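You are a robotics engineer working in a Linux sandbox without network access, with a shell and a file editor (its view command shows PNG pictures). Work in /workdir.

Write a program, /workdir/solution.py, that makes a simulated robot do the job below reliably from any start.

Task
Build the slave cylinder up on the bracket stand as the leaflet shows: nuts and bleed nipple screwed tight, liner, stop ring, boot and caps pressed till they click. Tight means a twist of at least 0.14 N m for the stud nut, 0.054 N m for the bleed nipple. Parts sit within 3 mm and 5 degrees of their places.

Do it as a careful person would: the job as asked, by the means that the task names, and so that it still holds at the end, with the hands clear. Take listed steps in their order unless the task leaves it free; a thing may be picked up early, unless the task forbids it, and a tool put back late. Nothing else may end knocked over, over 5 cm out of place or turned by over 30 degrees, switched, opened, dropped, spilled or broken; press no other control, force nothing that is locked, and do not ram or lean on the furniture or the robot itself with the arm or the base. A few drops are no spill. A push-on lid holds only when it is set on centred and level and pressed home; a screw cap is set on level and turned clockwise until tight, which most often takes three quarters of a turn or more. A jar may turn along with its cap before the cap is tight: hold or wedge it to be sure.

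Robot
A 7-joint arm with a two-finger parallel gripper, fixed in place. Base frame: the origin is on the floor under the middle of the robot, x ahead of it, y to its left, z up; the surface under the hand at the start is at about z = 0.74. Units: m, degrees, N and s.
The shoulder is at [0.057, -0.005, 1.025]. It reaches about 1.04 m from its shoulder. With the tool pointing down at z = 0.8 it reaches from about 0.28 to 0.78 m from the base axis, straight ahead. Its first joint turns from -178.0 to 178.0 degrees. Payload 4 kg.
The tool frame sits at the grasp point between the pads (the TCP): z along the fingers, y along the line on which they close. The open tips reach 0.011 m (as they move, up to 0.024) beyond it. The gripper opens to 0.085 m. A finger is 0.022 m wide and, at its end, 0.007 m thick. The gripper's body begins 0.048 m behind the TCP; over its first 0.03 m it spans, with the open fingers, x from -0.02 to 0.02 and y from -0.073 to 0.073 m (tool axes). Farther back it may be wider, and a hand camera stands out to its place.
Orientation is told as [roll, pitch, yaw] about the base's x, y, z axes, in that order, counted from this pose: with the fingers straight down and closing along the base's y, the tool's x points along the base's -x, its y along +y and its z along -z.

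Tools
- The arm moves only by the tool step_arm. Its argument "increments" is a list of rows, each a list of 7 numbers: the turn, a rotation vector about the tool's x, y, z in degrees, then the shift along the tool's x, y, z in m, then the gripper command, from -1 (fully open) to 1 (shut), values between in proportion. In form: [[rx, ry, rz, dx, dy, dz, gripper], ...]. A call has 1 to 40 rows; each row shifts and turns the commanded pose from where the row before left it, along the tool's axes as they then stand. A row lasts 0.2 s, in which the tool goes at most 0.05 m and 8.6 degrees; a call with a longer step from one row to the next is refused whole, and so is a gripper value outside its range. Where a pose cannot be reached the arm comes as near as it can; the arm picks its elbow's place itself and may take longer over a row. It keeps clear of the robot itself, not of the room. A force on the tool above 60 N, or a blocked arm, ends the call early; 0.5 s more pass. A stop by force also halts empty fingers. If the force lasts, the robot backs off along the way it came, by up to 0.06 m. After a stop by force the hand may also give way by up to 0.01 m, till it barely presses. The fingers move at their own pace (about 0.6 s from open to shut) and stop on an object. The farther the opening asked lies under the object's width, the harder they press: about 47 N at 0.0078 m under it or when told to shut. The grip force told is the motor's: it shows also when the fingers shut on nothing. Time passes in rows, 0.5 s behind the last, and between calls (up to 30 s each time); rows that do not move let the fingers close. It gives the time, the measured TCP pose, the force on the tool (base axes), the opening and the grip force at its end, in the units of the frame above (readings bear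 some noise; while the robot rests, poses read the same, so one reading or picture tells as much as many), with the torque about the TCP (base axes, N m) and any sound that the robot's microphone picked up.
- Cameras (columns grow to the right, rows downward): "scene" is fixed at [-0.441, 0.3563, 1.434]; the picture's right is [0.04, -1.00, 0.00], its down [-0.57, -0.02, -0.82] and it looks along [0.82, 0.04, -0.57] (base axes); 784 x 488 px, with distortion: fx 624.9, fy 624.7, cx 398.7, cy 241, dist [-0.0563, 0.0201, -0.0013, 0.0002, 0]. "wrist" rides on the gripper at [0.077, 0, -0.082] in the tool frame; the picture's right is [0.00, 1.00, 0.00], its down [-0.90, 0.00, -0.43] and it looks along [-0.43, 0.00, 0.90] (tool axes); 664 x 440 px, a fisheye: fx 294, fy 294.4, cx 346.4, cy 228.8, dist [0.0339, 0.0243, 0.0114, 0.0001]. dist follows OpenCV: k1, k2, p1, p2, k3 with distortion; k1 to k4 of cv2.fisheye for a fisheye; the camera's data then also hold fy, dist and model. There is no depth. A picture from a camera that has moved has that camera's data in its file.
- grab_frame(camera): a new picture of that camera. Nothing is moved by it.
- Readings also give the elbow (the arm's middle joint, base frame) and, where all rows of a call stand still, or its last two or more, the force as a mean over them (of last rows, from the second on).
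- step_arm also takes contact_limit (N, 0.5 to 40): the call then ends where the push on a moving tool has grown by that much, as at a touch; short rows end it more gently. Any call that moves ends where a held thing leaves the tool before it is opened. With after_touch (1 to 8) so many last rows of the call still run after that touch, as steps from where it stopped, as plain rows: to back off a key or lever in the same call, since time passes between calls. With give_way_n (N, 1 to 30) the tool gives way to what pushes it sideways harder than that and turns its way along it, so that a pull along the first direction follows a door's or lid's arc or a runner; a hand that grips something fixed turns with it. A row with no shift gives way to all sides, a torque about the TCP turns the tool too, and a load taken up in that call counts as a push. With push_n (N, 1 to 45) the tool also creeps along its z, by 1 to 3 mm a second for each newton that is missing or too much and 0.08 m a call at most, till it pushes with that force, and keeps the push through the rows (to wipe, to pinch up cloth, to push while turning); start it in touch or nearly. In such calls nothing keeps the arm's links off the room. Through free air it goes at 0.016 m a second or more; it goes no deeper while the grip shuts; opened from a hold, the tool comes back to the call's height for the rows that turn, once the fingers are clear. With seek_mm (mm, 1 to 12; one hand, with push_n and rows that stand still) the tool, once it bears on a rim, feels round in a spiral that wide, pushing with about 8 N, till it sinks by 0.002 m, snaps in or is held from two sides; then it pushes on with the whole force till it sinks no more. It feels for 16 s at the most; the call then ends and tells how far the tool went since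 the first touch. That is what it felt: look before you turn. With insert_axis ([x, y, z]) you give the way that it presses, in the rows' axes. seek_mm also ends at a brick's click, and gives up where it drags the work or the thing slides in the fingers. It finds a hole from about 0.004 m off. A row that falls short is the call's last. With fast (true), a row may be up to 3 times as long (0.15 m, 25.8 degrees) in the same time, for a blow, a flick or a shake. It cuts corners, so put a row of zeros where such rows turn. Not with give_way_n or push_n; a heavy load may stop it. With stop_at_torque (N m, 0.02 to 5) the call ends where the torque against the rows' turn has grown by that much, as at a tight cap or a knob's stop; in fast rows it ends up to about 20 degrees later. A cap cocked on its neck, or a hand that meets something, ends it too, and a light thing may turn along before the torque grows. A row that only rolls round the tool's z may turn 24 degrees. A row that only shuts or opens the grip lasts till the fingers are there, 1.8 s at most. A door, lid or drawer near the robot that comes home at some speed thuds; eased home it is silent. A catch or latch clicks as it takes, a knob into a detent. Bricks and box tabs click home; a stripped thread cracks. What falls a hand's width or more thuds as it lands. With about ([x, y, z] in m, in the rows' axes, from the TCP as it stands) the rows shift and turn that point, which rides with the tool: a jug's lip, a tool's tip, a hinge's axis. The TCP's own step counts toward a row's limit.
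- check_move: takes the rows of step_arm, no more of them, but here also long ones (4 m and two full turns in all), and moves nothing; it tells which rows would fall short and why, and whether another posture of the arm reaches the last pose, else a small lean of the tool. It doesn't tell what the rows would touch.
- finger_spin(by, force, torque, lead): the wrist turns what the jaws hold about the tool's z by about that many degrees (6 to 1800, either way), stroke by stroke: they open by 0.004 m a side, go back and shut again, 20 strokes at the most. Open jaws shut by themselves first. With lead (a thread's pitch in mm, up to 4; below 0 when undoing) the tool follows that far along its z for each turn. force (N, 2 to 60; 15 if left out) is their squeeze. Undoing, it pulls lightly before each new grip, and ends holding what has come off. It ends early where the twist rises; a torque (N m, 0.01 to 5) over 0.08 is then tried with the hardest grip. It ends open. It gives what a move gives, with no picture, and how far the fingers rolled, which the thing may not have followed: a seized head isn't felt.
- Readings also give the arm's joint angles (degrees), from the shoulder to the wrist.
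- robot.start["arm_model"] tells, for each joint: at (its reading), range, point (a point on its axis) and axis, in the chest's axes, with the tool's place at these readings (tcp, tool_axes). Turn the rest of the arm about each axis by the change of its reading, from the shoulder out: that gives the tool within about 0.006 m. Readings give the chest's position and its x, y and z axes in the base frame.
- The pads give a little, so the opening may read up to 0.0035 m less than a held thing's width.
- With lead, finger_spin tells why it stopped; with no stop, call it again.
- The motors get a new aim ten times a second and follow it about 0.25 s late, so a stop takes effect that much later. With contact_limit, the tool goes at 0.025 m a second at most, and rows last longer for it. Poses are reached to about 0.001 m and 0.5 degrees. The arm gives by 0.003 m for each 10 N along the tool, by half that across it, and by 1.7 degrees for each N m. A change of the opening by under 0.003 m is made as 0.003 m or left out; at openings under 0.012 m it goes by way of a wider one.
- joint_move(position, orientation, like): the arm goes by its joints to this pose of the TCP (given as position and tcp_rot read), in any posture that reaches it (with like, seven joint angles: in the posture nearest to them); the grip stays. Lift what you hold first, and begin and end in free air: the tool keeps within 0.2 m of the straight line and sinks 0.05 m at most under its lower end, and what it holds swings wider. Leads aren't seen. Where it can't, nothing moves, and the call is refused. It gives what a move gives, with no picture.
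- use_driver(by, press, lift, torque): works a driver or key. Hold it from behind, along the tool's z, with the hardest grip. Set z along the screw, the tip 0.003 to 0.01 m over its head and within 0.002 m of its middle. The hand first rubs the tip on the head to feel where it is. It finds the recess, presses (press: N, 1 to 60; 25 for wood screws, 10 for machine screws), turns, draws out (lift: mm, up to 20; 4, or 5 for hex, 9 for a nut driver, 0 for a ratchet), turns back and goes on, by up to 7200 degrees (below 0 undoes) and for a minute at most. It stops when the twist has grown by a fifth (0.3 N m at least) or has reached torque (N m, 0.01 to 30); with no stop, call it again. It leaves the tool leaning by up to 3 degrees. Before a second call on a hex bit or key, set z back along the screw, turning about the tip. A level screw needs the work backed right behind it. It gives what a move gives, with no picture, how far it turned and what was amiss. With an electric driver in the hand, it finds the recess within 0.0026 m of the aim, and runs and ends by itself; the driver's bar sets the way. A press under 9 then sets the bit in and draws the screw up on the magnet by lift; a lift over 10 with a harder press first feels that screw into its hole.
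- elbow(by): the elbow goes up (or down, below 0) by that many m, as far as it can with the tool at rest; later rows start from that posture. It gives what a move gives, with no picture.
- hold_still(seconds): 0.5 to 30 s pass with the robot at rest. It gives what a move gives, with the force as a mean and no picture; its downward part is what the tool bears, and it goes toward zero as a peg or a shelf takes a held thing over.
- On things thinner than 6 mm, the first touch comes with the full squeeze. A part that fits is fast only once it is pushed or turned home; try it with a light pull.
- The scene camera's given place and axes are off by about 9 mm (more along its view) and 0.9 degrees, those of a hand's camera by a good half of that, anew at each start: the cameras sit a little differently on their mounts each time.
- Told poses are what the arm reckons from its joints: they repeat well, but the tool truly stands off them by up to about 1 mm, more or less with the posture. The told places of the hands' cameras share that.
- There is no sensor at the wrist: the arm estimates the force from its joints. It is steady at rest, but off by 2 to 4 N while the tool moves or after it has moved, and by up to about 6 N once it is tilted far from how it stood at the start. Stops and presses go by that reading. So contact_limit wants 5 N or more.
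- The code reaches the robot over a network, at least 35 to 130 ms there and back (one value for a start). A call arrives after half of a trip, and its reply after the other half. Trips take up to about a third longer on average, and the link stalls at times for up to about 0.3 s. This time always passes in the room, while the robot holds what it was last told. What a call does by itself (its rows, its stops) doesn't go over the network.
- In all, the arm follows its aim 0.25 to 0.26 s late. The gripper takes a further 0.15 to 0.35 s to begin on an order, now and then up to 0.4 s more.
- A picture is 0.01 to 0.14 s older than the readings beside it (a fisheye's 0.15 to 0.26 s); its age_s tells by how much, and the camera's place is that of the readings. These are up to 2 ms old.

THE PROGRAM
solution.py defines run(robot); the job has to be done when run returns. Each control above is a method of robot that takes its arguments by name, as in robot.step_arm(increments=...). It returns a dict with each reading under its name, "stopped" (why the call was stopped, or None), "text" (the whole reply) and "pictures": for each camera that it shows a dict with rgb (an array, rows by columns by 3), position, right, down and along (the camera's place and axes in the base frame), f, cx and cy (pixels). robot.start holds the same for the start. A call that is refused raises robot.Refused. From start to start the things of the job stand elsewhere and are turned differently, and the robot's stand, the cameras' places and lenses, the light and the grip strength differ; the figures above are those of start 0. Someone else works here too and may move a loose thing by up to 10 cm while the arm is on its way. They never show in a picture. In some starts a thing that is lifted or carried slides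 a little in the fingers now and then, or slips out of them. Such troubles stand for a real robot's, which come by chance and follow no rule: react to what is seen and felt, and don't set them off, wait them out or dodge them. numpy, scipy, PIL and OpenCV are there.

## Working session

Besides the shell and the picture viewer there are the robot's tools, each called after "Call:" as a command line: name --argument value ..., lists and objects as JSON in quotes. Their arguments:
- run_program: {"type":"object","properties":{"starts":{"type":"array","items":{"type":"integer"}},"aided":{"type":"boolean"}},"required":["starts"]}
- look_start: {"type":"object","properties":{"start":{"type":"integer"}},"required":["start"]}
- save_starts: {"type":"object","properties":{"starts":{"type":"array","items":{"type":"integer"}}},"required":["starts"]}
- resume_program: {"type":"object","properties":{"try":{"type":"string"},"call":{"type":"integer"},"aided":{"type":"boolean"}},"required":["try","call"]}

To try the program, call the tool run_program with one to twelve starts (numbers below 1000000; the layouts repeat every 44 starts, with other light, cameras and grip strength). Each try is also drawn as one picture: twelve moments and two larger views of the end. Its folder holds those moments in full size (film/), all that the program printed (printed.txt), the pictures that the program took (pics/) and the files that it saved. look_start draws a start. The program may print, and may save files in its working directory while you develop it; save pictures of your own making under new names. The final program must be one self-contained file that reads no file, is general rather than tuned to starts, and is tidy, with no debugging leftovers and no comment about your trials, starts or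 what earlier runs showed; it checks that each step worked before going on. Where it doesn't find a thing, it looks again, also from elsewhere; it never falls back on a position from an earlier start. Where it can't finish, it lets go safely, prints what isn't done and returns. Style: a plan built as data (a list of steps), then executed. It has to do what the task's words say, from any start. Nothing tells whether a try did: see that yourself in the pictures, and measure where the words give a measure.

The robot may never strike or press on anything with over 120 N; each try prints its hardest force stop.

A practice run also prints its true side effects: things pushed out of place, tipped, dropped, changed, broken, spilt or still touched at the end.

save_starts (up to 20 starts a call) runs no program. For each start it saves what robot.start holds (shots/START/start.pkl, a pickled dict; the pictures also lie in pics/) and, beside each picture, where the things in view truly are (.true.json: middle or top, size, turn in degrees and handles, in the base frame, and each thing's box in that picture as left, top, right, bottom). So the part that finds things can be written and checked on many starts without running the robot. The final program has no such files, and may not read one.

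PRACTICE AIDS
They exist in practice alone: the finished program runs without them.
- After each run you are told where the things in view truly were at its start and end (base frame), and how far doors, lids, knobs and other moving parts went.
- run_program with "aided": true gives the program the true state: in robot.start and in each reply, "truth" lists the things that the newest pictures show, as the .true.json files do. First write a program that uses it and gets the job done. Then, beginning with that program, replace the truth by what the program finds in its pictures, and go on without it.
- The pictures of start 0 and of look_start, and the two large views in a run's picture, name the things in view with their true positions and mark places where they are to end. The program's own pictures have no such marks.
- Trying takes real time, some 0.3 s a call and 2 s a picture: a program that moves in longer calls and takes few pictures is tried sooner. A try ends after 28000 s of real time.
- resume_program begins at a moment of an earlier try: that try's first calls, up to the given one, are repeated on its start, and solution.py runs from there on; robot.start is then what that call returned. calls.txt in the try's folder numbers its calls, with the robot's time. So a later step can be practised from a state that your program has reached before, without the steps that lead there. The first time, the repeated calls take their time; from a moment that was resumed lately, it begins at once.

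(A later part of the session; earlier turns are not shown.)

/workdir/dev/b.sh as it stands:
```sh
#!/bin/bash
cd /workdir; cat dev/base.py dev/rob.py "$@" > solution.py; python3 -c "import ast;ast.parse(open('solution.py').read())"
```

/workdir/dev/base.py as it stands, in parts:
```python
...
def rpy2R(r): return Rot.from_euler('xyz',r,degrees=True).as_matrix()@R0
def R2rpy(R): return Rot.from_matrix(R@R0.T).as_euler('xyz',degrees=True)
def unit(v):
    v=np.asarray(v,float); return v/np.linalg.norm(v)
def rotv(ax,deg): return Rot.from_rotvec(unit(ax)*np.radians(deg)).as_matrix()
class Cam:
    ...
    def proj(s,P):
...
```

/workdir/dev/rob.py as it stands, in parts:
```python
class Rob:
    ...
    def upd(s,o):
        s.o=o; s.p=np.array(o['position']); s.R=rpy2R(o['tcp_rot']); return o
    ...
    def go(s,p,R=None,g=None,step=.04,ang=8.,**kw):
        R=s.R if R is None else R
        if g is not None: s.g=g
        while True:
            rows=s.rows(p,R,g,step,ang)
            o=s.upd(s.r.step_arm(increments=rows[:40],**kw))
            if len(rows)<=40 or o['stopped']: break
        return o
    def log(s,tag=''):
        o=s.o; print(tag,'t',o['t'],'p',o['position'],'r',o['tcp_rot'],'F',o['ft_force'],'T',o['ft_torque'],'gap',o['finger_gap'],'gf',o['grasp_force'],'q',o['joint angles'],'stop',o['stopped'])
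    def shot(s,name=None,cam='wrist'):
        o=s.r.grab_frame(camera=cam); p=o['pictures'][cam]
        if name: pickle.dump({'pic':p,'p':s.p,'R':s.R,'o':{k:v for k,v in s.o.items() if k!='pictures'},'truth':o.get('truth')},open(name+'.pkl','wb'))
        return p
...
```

Call:
run_program --starts '[3]'

```text
start 3: the program ran to its end; ended at 101 s after 100 calls; force stops 0; side effects: none; picture: runs/006_start3/film.png
truly, at the start (base frame, m): flange gasket middle [0.199, 0.628, 0.761], turned -45.0 degrees; cylinder barrel middle [0.205, 0.464, 0.793], turned -45.0 degrees; thick washer middle [0.12, 0.566, 0.761], turned -45.0 degrees; thick washer middle [0.156, 0.53, 0.761], turned -45.0 degrees; return spring middle [0.709, 0.184, 0.769], turned 13.0 degrees; cup seal middle [0.517, 0.025, 0.757], turned -139.0 degrees; cylinder piston middle [0.522, 0.189, 0.765], turned -55.0 degrees; clutch rod middle [0.672, 0.17, 0.789], turned -45.0 degrees; steel liner middle [0.279, 0.541, 0.76], turned -45.0 degrees; stud nut middle [0.081, 0.527, 0.763], turned -45.0 degrees; stud nut middle [0.117, 0.491, 0.763], turned -45.0 degrees; brass stop ring middle [0.556, 0.282, 0.756], turned 135.0 degrees; bleed nipple middle [0.601, 0.265, 0.758], turned -110.0 degrees; red dust cap middle [0.546, -0.073, 0.746], turned -91.0 degrees; rubber boot middle [0.668, 0.072, 0.77], turned -166.0 degrees; blue rod tip middle [0.636, 0.154, 0.76], turned -76.0 degrees
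truly, at the end (base frame, m): flange gasket middle [0.199, 0.628, 0.761], turned -45.0 degrees; cylinder barrel middle [0.205, 0.464, 0.793], turned -45.0 degrees; thick washer middle [0.12, 0.566, 0.761], turned -45.0 degrees; thick washer middle [0.156, 0.53, 0.761], turned -45.0 degrees; return spring middle [0.709, 0.184, 0.769], turned 13.0 degrees; cup seal middle [0.517, 0.025, 0.757], turned -139.0 degrees; cylinder piston middle [0.522, 0.189, 0.765], turned -55.0 degrees; clutch rod middle [0.672, 0.17, 0.789], turned -45.0 degrees; steel liner middle [0.279, 0.541, 0.76], turned -45.0 degrees; stud nut middle [0.081, 0.527, 0.763], turned -45.0 degrees; stud nut middle [0.117, 0.491, 0.763], turned -45.0 degrees; brass stop ring middle [0.556, 0.282, 0.756], turned 135.0 degrees; bleed nipple middle [0.601, 0.265, 0.758], turned -110.0 degrees; red dust cap middle [0.546, -0.073, 0.746], turned -91.0 degrees; rubber boot middle [0.668, 0.072, 0.77], turned -166.0 degrees; blue rod tip middle [0.636, 0.154, 0.76], turned -76.0 degrees
0.5] T [0.35, -0.14, -0.15] gap 0.0853 gf 0.1 q [48.4, 41.7, -40.1, 85.8, 28.1, 63.7, 130.6] stop None
 t 46.7 p [0.1454, 0.5542, 0.8323] r [0.0, 25.8, 45.1] F [-1.0, -1.2, 1.6] T [0.54, -0.39, -0.06] gap 0.0853 gf 0.0 q [62.9, 68.4, -38.7, 44.3, 19.0, 94.7, 137.0] stop None
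 t 50.6 p [0.1285, 0.5399, 0.8425] r [0.1, 0.8, 45.2] F [-0.9, -1.0, 0.8] T [0.42, -0.12, 0.02] gap 0.0853 gf 0.1 q [63.2, 48.9, -35.9, 80.5, 29.7, 60.7, 120.8] stop None
 t 55.5 p [0.1963, 0.6175, 0.9087] r [0.4, 17.8, 45.0] F [0.7, 0.3, 1.4] T [0.13, 0.05, -0.08] gap 0.0853 gf 0.1 q [73.0, 76.0, -35.2, 1.4, 25.0, 118.0, 147.5] stop None
 t 59.3 p [0.2113, 0.6348, 0.8232] r [0.1, 0.5, 44.8] F [1.1, 0.7, 1.8] T [-0.01, 0.15, 0.02] gap 0.0853 gf 0.1 q [64.8, 62.7, -32.8, 50.8, 29.7, 73.4, 134.1] stop None
 t 63.3 p [0.1156, 0.4551, 0.9318] r [-0.1, 25.9, 44.8] F [-0.1, 0.2, 2.8] T [0.41, -0.14, -0.04] gap 0.0853 gf 0.0 q [54.4, 49.2, -42.4, 70.3, 12.5, 89.2, 131.9] stop None
 t 66.6 p [0.1013, 0.441, 0.9432] r [0.0, 0.4, 45.3] F [-0.9, 0.0, 0.2] T [0.09, -0.22, 0.09] gap 0.0853 gf 0.0 q [56.6, 30.4, -42.0, 94.6, 21.8, 63.9, 120.7] stop None
 t 72.0 p [0.4872, 0.2049, 0.812] r [-0.6, 25.7, 45.1] F [0.7, -0.8, 1.9] T [0.36, -0.05, -0.17] gap 0.0853 gf 0.1 q [12.6, 60.8, -38.4, 69.2, 34.7, 87.8, 172.4] stop None
 t 77.6 p [0.4718, 0.1896, 0.8239] r [0.4, 0.9, 44.8] F [0.9, 0.1, 1.3] T [0.12, 0.16, 0.03] gap 0.0853 gf 0.1 q [-6.8, 48.1, -51.9, 100.5, 44.8, 55.7, 161.4] stop None
 t 83.2 p [0.5642, 0.2839, 0.872] r [0.0, 23.2, 45.1] F [0.8, -0.8, 2.0] T [0.39, -0.15, -0.09] gap 0.0853 gf 0.0 q [20.4, 76.9, -75.3, 29.5, 69.1, 117.5, 175.7] stop None
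 t 87.6 p [0.5614, 0.2781, 0.8239] r [0.2, 0.4, 45.0] F [-0.6, 0.2, 0.8] T [0.03, -0.07, -0.05] gap 0.0853 gf 0.1 q [-1.0, 73.0, -79.6, 73.6, 70.4, 85.5, 154.8] stop None
 t 92.2 p [0.6142, 0.2377, 0.9177] r [-0.2, 12.3, 44.7] F [0.2, -0.7, 1.3] T [0.28, -0.01, -0.08] gap 0.0853 gf 0.0 q [9.7, 76.1, -96.9, 38.2, 85.8, 117.4, 175.3] stop None
 t 95.0 p [0.6591, 0.1793, 0.8848] r [-0.4, 0.4, 45.0] F [-0.5, -0.7, 1.9] T [0.12, -0.1, 0.02] gap 0.0853 gf 0.0 q [-5.8, 78.7, -99.1, 55.3, 86.1, 104.2, 174.2] stop None
 t 97.6 p [0.6582, 0.1748, 0.91] r [-0.1, 1.4, 44.5] F [1.0, 1.0, 2.0] T [0.04, 0.01, 0.14] gap 0.0853 gf 0.0 q [-4.0, 79.1, -105.9, 51.8, 91.2, 110.6, 175.5] stop None
 t 101.0 p [0.6305, 0.0928, 0.8432] r [-0.3, 0.9, 44.8] F [-0.3, -0.2, 1.1] T [0.25, -0.15, 0.06] gap 0.0853 gf 0.2 q [-19.6, 79.9, -94.7, 71.2, 82.1, 98.6, 172.3] stop None
```

```bash
cd /workdir; python3 - <<'E'
import sys; sys.path.insert(0,'/workdir/dev')
from base import *
Z=np.array([0,0,1.])
bl=np.array([.394,.639,.745]); br=np.array([.644,.31,.745]); e1=unit(br-bl); vv=np.cross(Z,e1)
a=np.radians(34); e2=vv*np.sin(a)+Z*np.cos(a)
k=0; ims={}
for j,h in enumerate([.215,.135,.05]):
    for w in ([.07,.205,.34] if j%2==0 else [.34,.205,.07]):
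        c=Cam(pickle.load(open(f'/workdir/runs/006_start3/l{k}.pkl','rb'))['pic']); k+=1
        X,Y=np.meshgrid(np.arange(-.08,.08,.0002),np.arange(.055,-.055,-.0002))
        uv=c.proj(bl+e1*(w+X)[...,None]+e2*(h+Y)[...,None]).astype(np.float32)
        ims[(j,w)]=cv2.remap(c.rgb,uv[...,0],uv[...,1],cv2.INTER_LANCZOS4)
for j in range(3):
    cv2.imwrite(f'/workdir/pics/leaf{j}.png',np.hstack([ims[(j,w)] for w in[.07,.205,.34]])[...,::-1])
E
```

```text
(no output)
```

View /workdir/pics/leaf0.png

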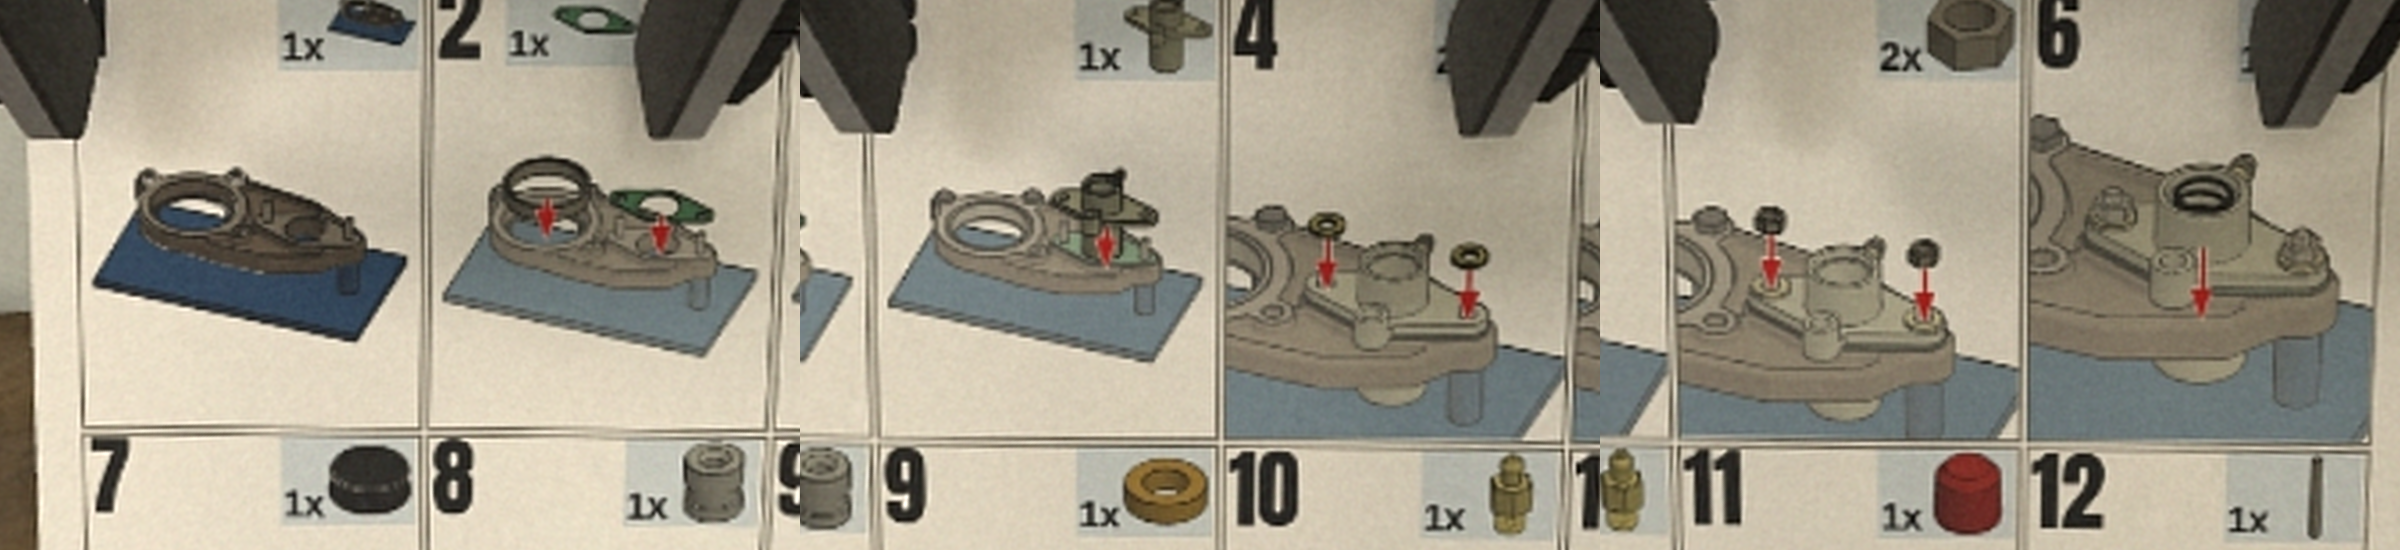

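View /workdir/pics/leaf1.png

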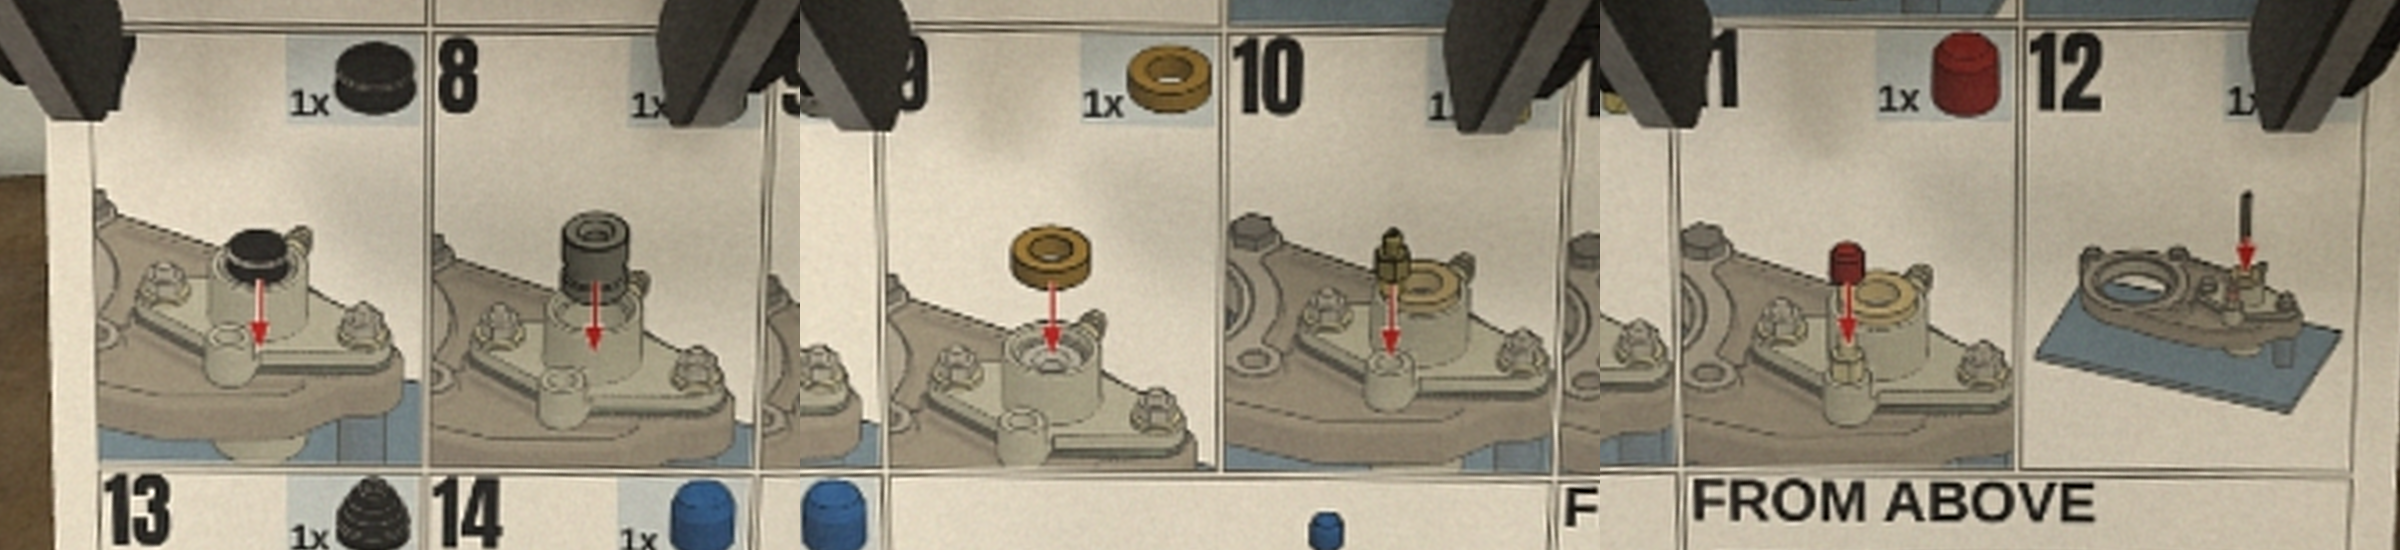

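View /workdir/pics/leaf2.png

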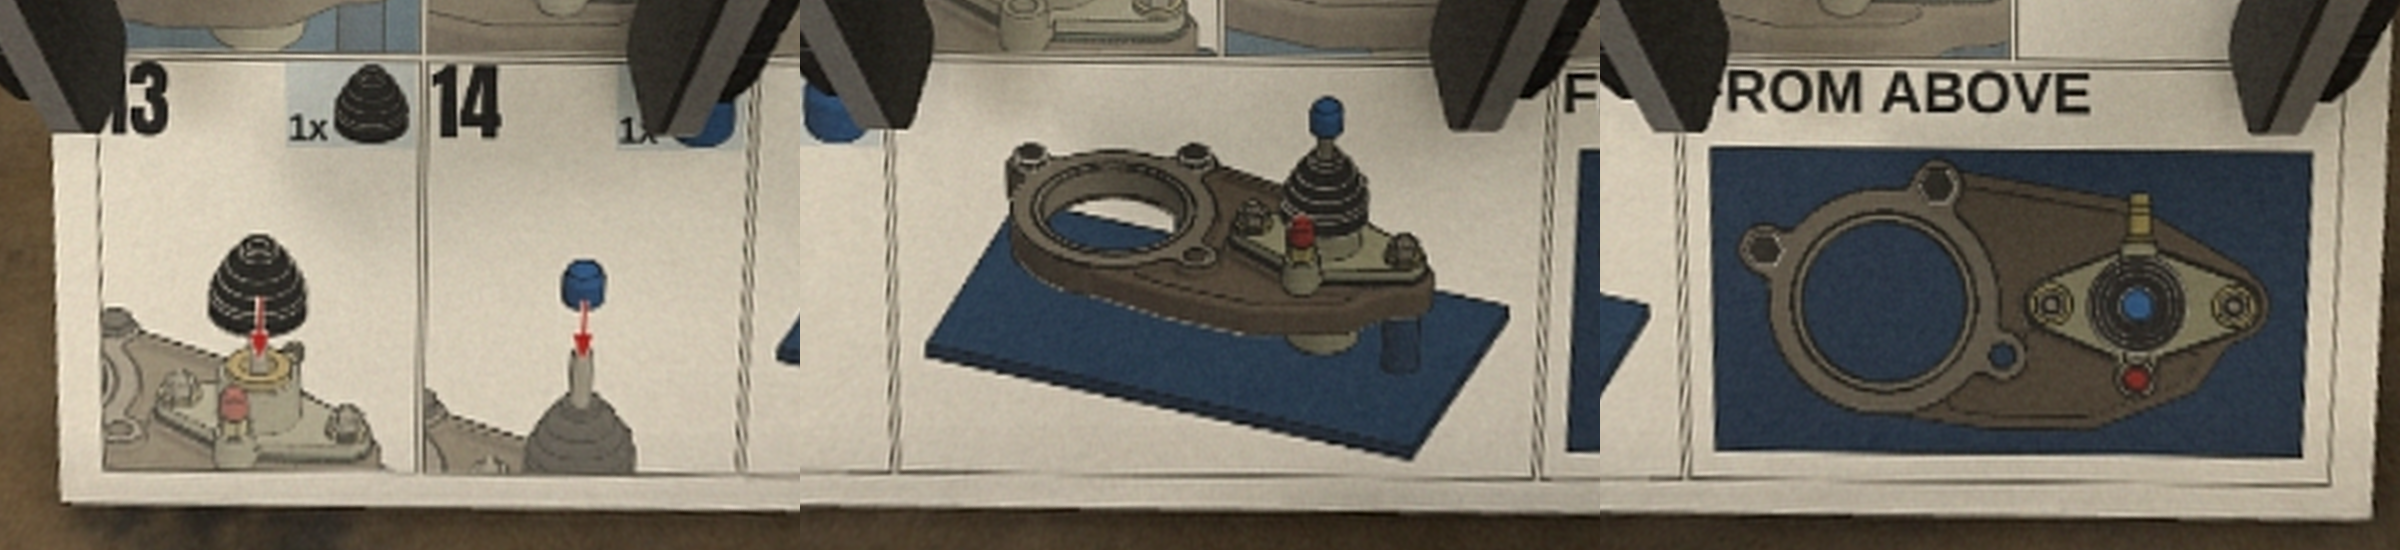

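```bash
cd /workdir; cat > dev/mont.py <<'E'
import sys,pickle,cv2,numpy as np
def mont(ims,cols,out,labels=None):
    h=max(i.shape[0] for i in ims); w=max(i.shape[1] for i in ims); rows=-(-len(ims)//cols)
    M=np.zeros((rows*h,cols*w,3),np.uint8)
    for k,i in enumerate(ims):
        i=np.ascontiguousarray(i).copy()
        if labels: cv2.putText(i,str(labels[k]),(3,14),0,.5,(255,255,0),1)
        M[k//cols*h:k//cols*h+i.shape[0],k%cols*w:k%cols*w+i.shape[1]]=i
    cv2.imwrite(out,M[...,::-1])
if __name__=='__main__':
    # mont.py dir cols crop(x0,y0,x1,y1) scale names...
    d,cols,crop,sc=sys.argv[1],int(sys.argv[2]),eval(sys.argv[3]),float(sys.argv[4]); ims=[]
    for n in sys.argv[5:]:
        im=pickle.load(open(f'{d}/{n}.pkl','rb'))['pic']['rgb'] if not n.endswith('png') else cv2.imread(f'{d}/{n}')[...,::-1]
        if crop: im=im[crop[1]:crop[3],crop[0]:crop[2]]
        ims.append(cv2.resize(im,None,fx=sc,fy=sc,interpolation=cv2.INTER_CUBIC if sc>1 else cv2.INTER_AREA))
    mont(ims,cols,'/workdir/pics/t.png',sys.argv[5:])
E
python3 dev/mont.py runs/006_start3 3 "(200,100,490,340)" 2.2 c0 c1 c2 c3 c4 c5; cp pics/t.png pics/t1.png;  python3 dev/mont.py runs/006_start3 3 "(200,100,490,340)" 2.2 c6 c7 c9 c10 c11 c12 c13 c15 c17
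```

```text
(no output)
```

View /workdir/pics/t1.png

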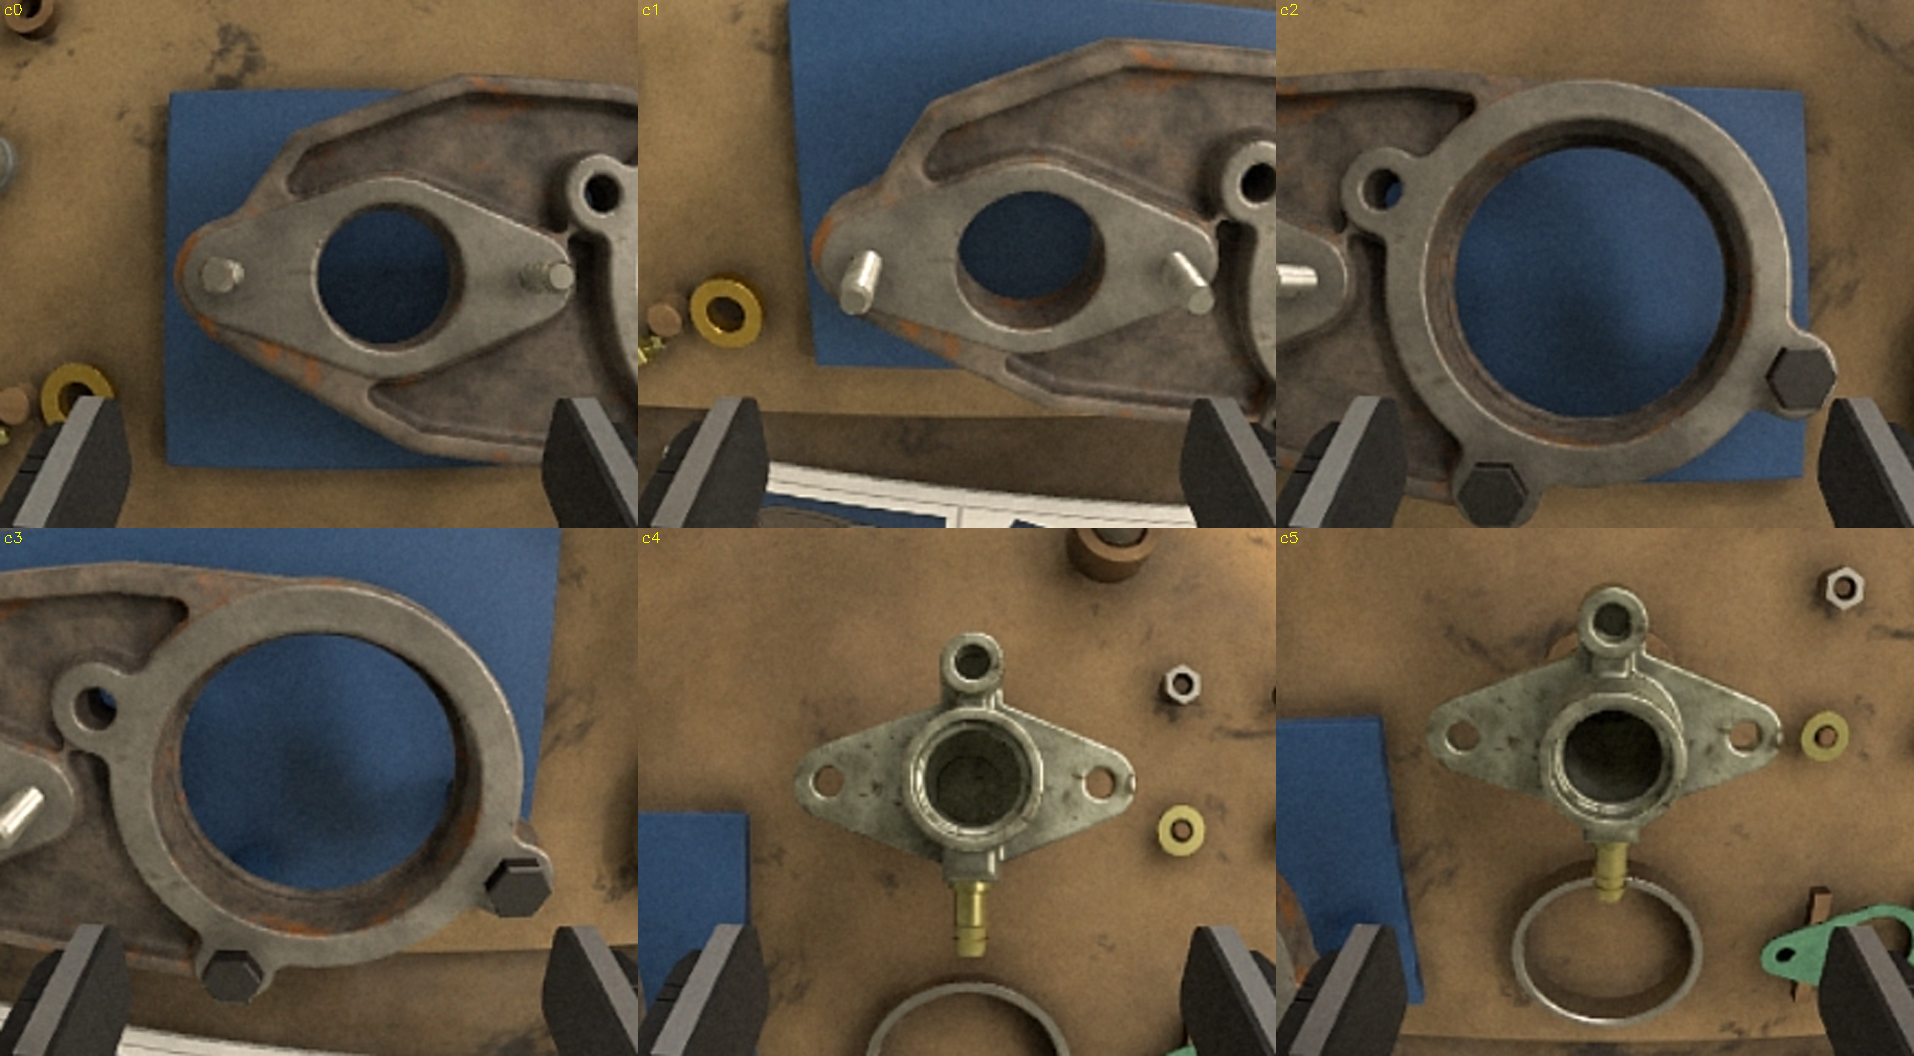

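View /workdir/pics/t.png

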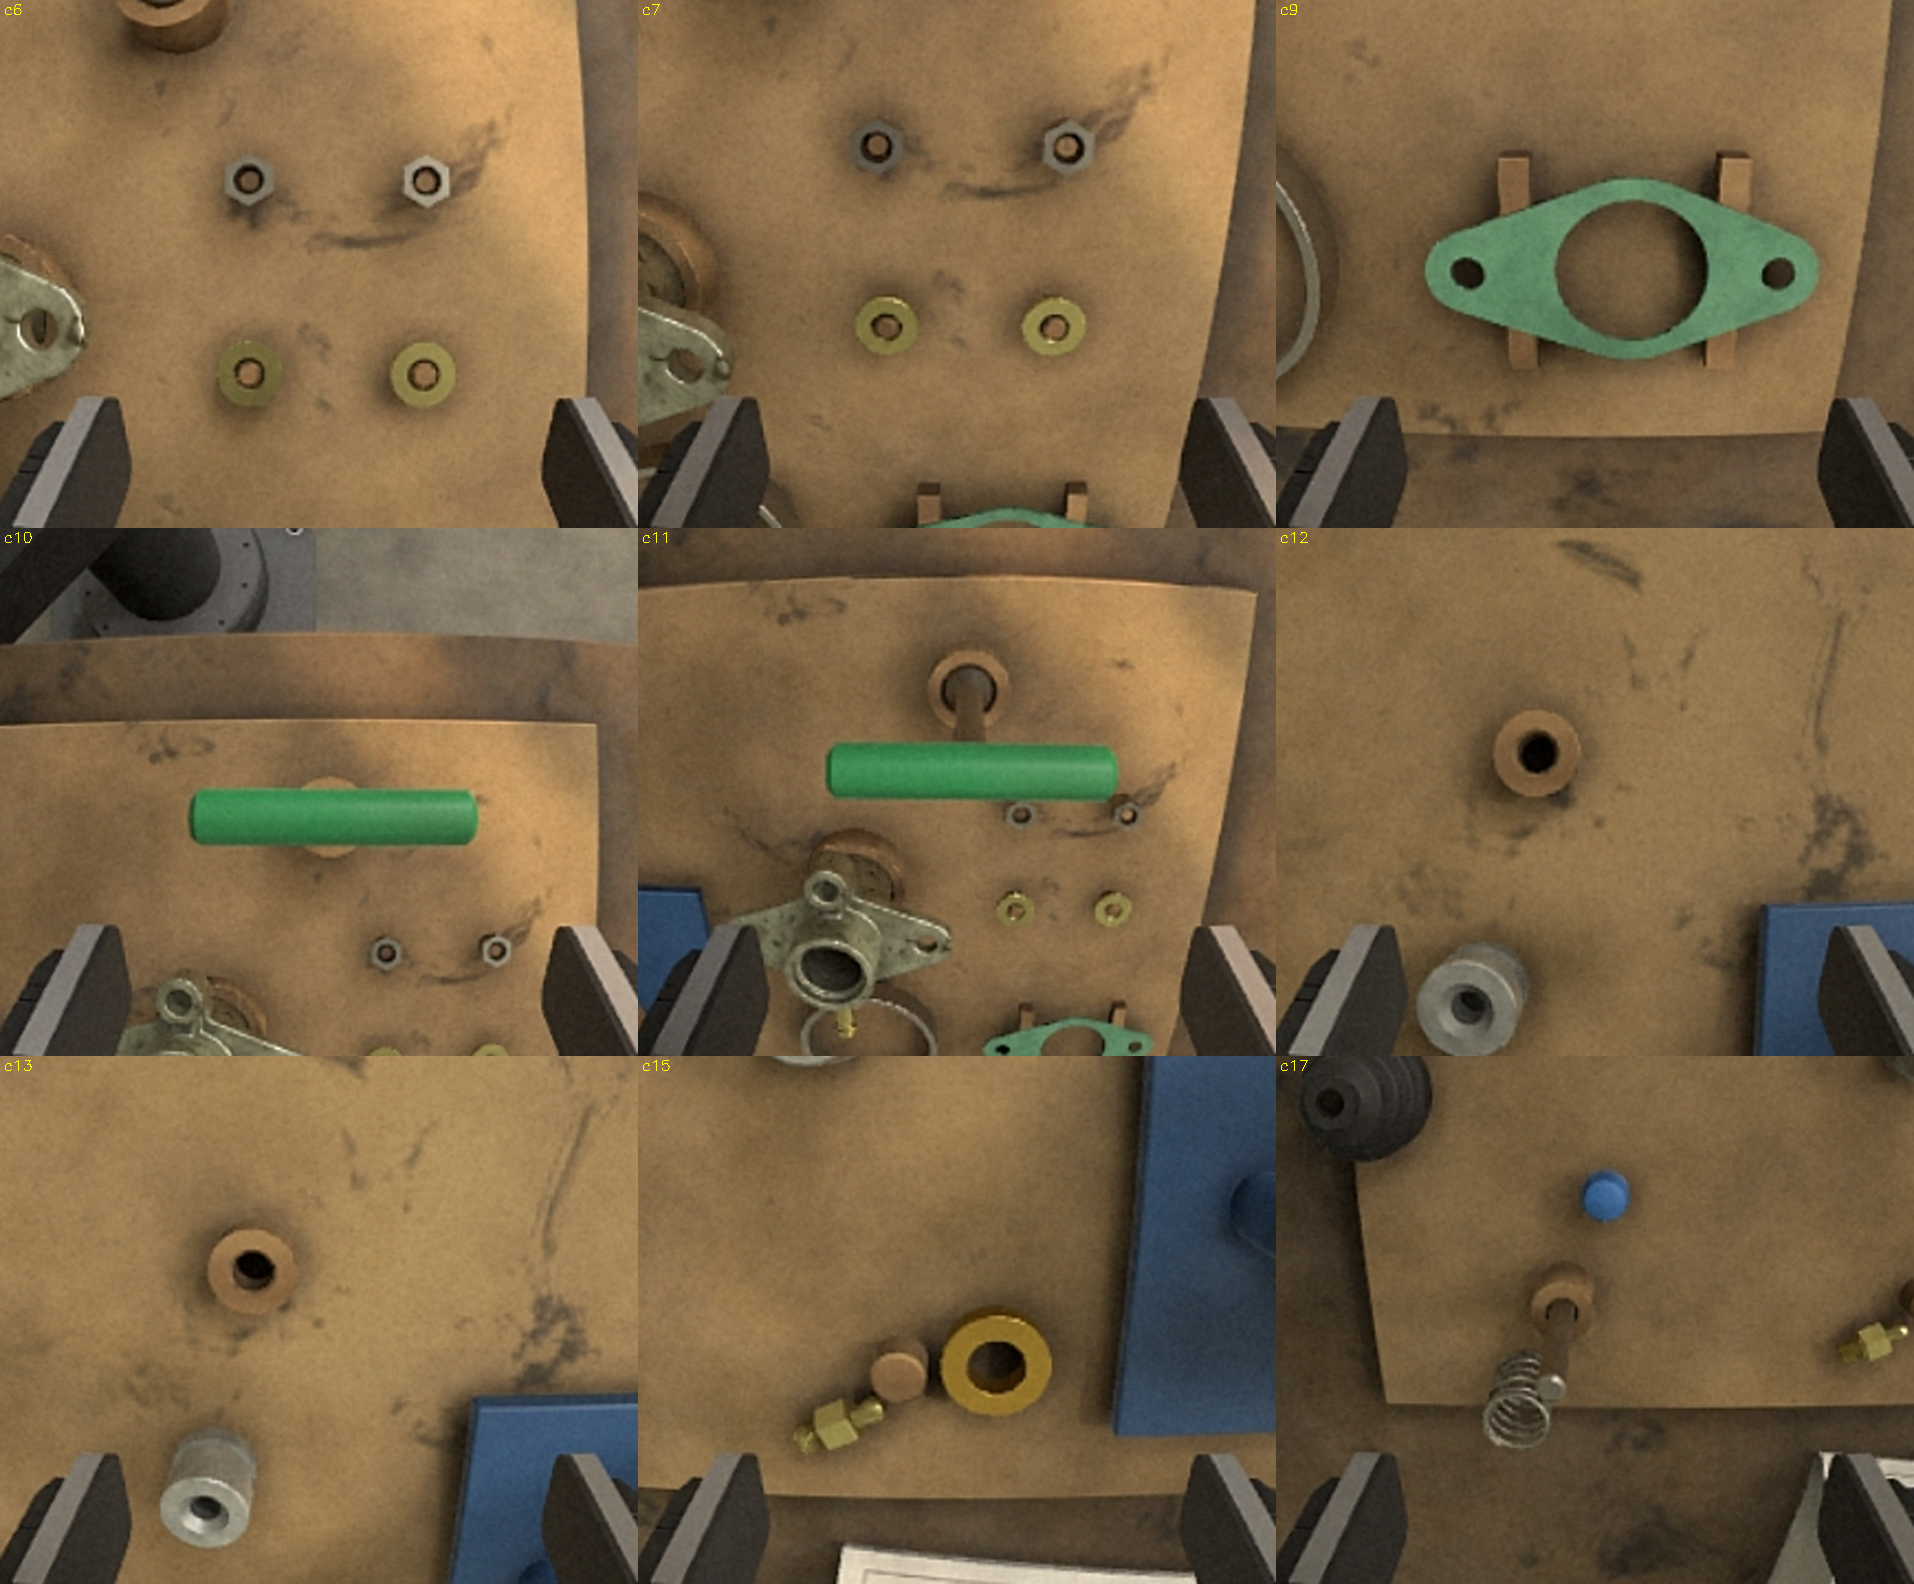

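```bash
cd /workdir; cat > dev/kin.py <<'E'
def Rz_(a):
    c,s=np.cos(a),np.sin(a); o=np.zeros_like(c); return np.stack([np.stack([c,-s,o],-1),np.stack([s,c,o],-1),np.stack([o,o,o+1],-1)],-2)
def Ry_(a):
    c,s=np.cos(a),np.sin(a); o=np.zeros_like(c); return np.stack([np.stack([c,o,s],-1),np.stack([o,o+1,o],-1),np.stack([-s,o,c],-1)],-2)
SH=np.array([.06,0,1.0248]); L1,L2,L3=.4208,.3143,.3095
def ik(p,R,sw=0.):
    w=np.asarray(p)-L3*R[:,2]-SH; d=np.linalg.norm(w)
    c=(d*d-L1*L1-L2*L2)/(2*L1*L2)
    if abs(c)>1: return None
    q4=np.arccos(c); n=w/d; up=unit(np.array([0,0,1.])-n*n[2]); side=np.cross(n,up)
    a=np.arccos((L1*L1+d*d-L2*L2)/(2*L1*d)); e=n*np.cos(a)+np.sin(a)*(up*np.cos(sw)+side*np.sin(sw))
    q1=np.arctan2(e[1],e[0]); q2=np.arccos(e[2])
    if e[0]*n[0]+e[1]*n[1]<0: q1=np.arctan2(-e[1],-e[0]); q2=-q2
    A=Rz_(q1)@Ry_(q2); f=A.T@(w-L1*e); q3=-np.arctan2(f[1],f[0]); A=A@Rz_(-q3)@Ry_(q4)
    z=A.T@R[:,2]; q5=-np.arctan2(z[1],z[0]); q6=np.arccos(z[2]); A=A@Rz_(-q5)@Ry_(q6)
    x=A.T@(-R[:,0]); q7=-np.arctan2(x[1],x[0])
    return np.degrees([q1,q2,q3,q4,q5,q6,q7])
def down(yaw): return rpy2R([0,0,yaw])
E
cat > dev/e3.py <<'E'
def run(robot):
    r=Rob(robot)
    U=np.array([.70711,-.70711,0]); V=np.array([.70711,.70711,0]); Z=np.array([0,0,1.])
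    O=.55*V
    def jm(p,R):
        q=ik(p,R); r.upd(robot.joint_move(position=[float(x) for x in p],orientation=[float(x) for x in R2rpy(R)],like=[float(x) for x in q])); r.log('jm '+str(q.round(1)))
    def err(p,R): print('   err',((r.p-p)*1000).round(1),np.degrees(Rot.from_matrix(r.R@R.T).as_rotvec()).round(2))
    p=O-.1*V+1.0*Z; R=down(225); jm(p,R); err(p,R)
    for i in range(3): r.go(p,R); err(p,R)
    for i in range(3): r.upd(robot.step_arm(increments=[[0,0,0,0,0,0,-1]])); err(p,R)
    for i in range(4): r.upd(robot.step_arm(increments=[[0,0,0,0,.0003,0,-1]])); err(p,R)
    k=0
    for z in (1.0,.9):
        p=O-.08*V+z*Z+.05*U
        for yaw in ((225-135,225-90,225-45,225,270,315,360) if z==1 else (360,315,270,225,180,135,90)):
            R=down(yaw); r.go(p,R); r.log(); err(p,R); r.shot(f'k{k}'); k+=1
    for u,v,yaw,t in [(.08,0,225,0),(.08,0,135,0),(.08,0,315,0),(-.03,0,315,0),(-.03,0,225,0),(-.03,0,135,0),(-.03,0,135,20),(-.03,0,225,20),(-.03,0,315,20),(.08,0,315,20),(.08,0,225,20),(.08,0,135,20),(.08,0,135,-25),(.08,0,315,-25),
                      (-.185,-.07,315,0),(-.185,-.07,225,0),(-.185,-.07,160,0),(-.185,-.07,160,20),(-.185,-.07,225,20),(-.185,-.07,315,20)]:
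        p=O+u*U+v*V+.885*Z; R=down(yaw)@rotv([0,1,0],t); r.go(p,R); r.log(); err(p,R); r.shot(f'k{k}'); k+=1
    r.go(r.p+.08*Z,down(225))
    p=O-.15*V+.05*U+.9*Z; R=down(225); r.go(p,R); r.shot('g85')
    for g in(-.5,0,.5,.75,1):
        r.go(p,R,g=g); r.upd(robot.hold_still(seconds=.5)); r.log(f'g{g}'); r.shot(f'g{g}')
    r.go(p-.11*Z); r.log()
    r.go(p-.14*Z,step=.001,contact_limit=5); r.log('touch'); print(r.o['text']); r.shot('touch')
    r.upd(robot.hold_still(seconds=.5)); r.log()
    for i in range(5):
        r.upd(robot.step_arm(increments=[[0,0,0,0,0,.001,1]]+[[0,0,0,0,0,0,1]]*2)); r.log('push')
    for i in range(9):
        r.upd(robot.step_arm(increments=[[0,0,0,0,0,-.001,1]]+[[0,0,0,0,0,0,1]]*2)); r.log('back')
    r.go(p)
E
dev/b.sh dev/kin.py dev/e3.py
```

```text
(no output)
```

Call:
run_program --starts '[3]'

```text
start 3: the program ran to its end; ended at 138 s after 116 calls; force stops 0; side effects: none; picture: runs/007_start3/film.png
truly, at the start (base frame, m): flange gasket middle [0.199, 0.628, 0.761], turned -45.0 degrees; cylinder barrel middle [0.205, 0.464, 0.793], turned -45.0 degrees; thick washer middle [0.12, 0.566, 0.761], turned -45.0 degrees; thick washer middle [0.156, 0.53, 0.761], turned -45.0 degrees; return spring middle [0.709, 0.184, 0.769], turned 13.0 degrees; cup seal middle [0.517, 0.025, 0.757], turned -139.0 degrees; cylinder piston middle [0.522, 0.189, 0.765], turned -55.0 degrees; clutch rod middle [0.672, 0.17, 0.789], turned -45.0 degrees; steel liner middle [0.279, 0.541, 0.76], turned -45.0 degrees; stud nut middle [0.081, 0.527, 0.763], turned -45.0 degrees; stud nut middle [0.117, 0.491, 0.763], turned -45.0 degrees; brass stop ring middle [0.556, 0.282, 0.756], turned 135.0 degrees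; bleed nipple middle [0.601, 0.265, 0.758], turned -110.0 degrees; red dust cap middle [0.546, -0.073, 0.746], turned -91.0 degrees; rubber boot middle [0.668, 0.072, 0.77], turned -166.0 degrees; blue rod tip middle [0.636, 0.154, 0.76], turned -76.0 degrees
truly, at the end (base frame, m): flange gasket middle [0.199, 0.628, 0.761], turned -45.0 degrees; cylinder barrel middle [0.205, 0.464, 0.793], turned -45.0 degrees; thick washer middle [0.12, 0.566, 0.761], turned -45.0 degrees; return spring middle [0.709, 0.184, 0.769], turned 13.0 degrees; cup seal middle [0.517, 0.025, 0.757], turned -139.0 degrees; cylinder piston middle [0.522, 0.19, 0.765], turned -55.0 degrees; clutch rod middle [0.672, 0.17, 0.789], turned -45.0 degrees; steel liner middle [0.279, 0.541, 0.76], turned -45.0 degrees; stud nut middle [0.081, 0.527, 0.763], turned -45.0 degrees; stud nut middle [0.117, 0.491, 0.763], turned -45.0 degrees; brass stop ring middle [0.557, 0.282, 0.756], turned 135.0 degrees; bleed nipple middle [0.601, 0.265, 0.758], turned -110.0 degrees; red dust cap middle [0.546, -0.073, 0.746], turned -91.0 degrees; rubber boot middle [0.668, 0.072, 0.77], turned -166.0 degrees; blue rod tip middle [0.636, 0.154, 0.76], turned -76.0 degrees; slave cylinder job board middle [0.364, 0.322, 0.758], turned -45.0 degrees
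4, -75.2, 80.1, 75.2] stop None
push t 120.6 p [0.3187, 0.248, 0.7759] r [0.0, -0.2, -135.0] F [0.0, -1.2, 4.1] T [0.27, 0.03, -0.05] gap 0.0 gf 36.2 q [92.8, 72.4, 89.8, 124.4, -75.2, 80.1, 75.3] stop None
push t 121.8 p [0.3187, 0.248, 0.7759] r [0.0, -0.2, -135.0] F [-0.5, -1.6, 6.6] T [0.26, 0.04, -0.01] gap 0.0 gf 36.1 q [92.8, 72.4, 89.8, 124.5, -75.3, 80.0, 75.3] stop None
push t 123.1 p [0.3187, 0.248, 0.7759] r [0.0, -0.1, -135.0] F [-0.9, -1.9, 9.0] T [0.27, 0.02, -0.03] gap 0.0 gf 35.8 q [92.8, 72.4, 89.8, 124.5, -75.3, 80.0, 75.4] stop None
push t 124.3 p [0.3187, 0.2479, 0.7759] r [0.0, -0.1, -135.0] F [-1.4, -2.3, 11.5] T [0.29, 0.03, -0.02] gap 0.0 gf 36.3 q [92.8, 72.4, 89.8, 124.6, -75.4, 80.0, 75.4] stop None
push t 125.5 p [0.3187, 0.2479, 0.7758] r [0.0, -0.1, -135.0] F [-1.9, -2.5, 14.2] T [0.25, 0.03, -0.02] gap 0.0 gf 35.8 q [92.8, 72.4, 89.8, 124.6, -75.4, 79.9, 75.4] stop None
back t 126.7 p [0.3187, 0.248, 0.7759] r [0.0, -0.1, -135.0] F [-1.4, -2.2, 11.6] T [0.28, 0.0, -0.03] gap 0.0 gf 36.0 q [92.8, 72.3, 89.8, 124.6, -75.4, 79.9, 75.4] stop None
back t 128.0 p [0.3187, 0.248, 0.7759] r [0.0, -0.1, -135.0] F [-1.0, -1.9, 9.0] T [0.29, 0.02, -0.03] gap 0.0 gf 36.1 q [92.8, 72.3, 89.7, 124.5, -75.3, 79.9, 75.4] stop None
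back t 129.2 p [0.3187, 0.248, 0.7759] r [0.0, -0.2, -135.0] F [-0.5, -1.5, 6.6] T [0.27, -0.01, -0.04] gap 0.0 gf 35.5 q [92.8, 72.3, 89.7, 124.5, -75.3, 79.9, 75.3] stop None
back t 130.4 p [0.3187, 0.248, 0.7759] r [0.0, -0.2, -135.0] F [0.0, -1.0, 4.2] T [0.25, 0.02, -0.01] gap 0.0 gf 35.9 q [92.8, 72.3, 89.7, 124.4, -75.2, 79.9, 75.2] stop None
back t 131.6 p [0.3187, 0.248, 0.7759] r [0.1, -0.3, -135.0] F [0.4, -1.2, 1.3] T [0.3, -0.01, 0.0] gap 0.0 gf 33.0 q [92.8, 72.3, 89.7, 124.4, -75.1, 79.9, 75.2] stop None
back t 132.8 p [0.3186, 0.2479, 0.7768] r [0.1, -0.3, -135.0] F [0.6, -0.5, 1.0] T [0.21, 0.07, -0.06] gap 0.0 gf 32.9 q [92.8, 72.2, 89.8, 124.3, -75.0, 79.9, 75.1] stop None
back t 134.1 p [0.3186, 0.2481, 0.7778] r [0.1, -0.3, -135.0] F [-0.3, -0.1, 1.3] T [0.08, -0.04, -0.03] gap 0.0 gf 33.0 q [92.9, 72.0, 89.9, 124.3, -74.8, 79.9, 75.0] stop None
back t 135.3 p [0.3188, 0.2479, 0.779] r [0.1, -0.3, -135.0] F [-0.2, 0.7, 0.1] T [-0.06, -0.11, -0.11] gap 0.0 gf 33.2 q [92.9, 71.9, 90.0, 124.3, -74.6, 80.0, 75.0] stop None
back t 136.5 p [0.3187, 0.2481, 0.7799] r [0.1, -0.3, -135.0] F [0.0, -0.6, 0.5] T [0.23, -0.03, -0.11] gap 0.0 gf 33.3 q [92.9, 71.8, 90.1, 124.2, -74.5, 80.0, 74.9] stop None
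```

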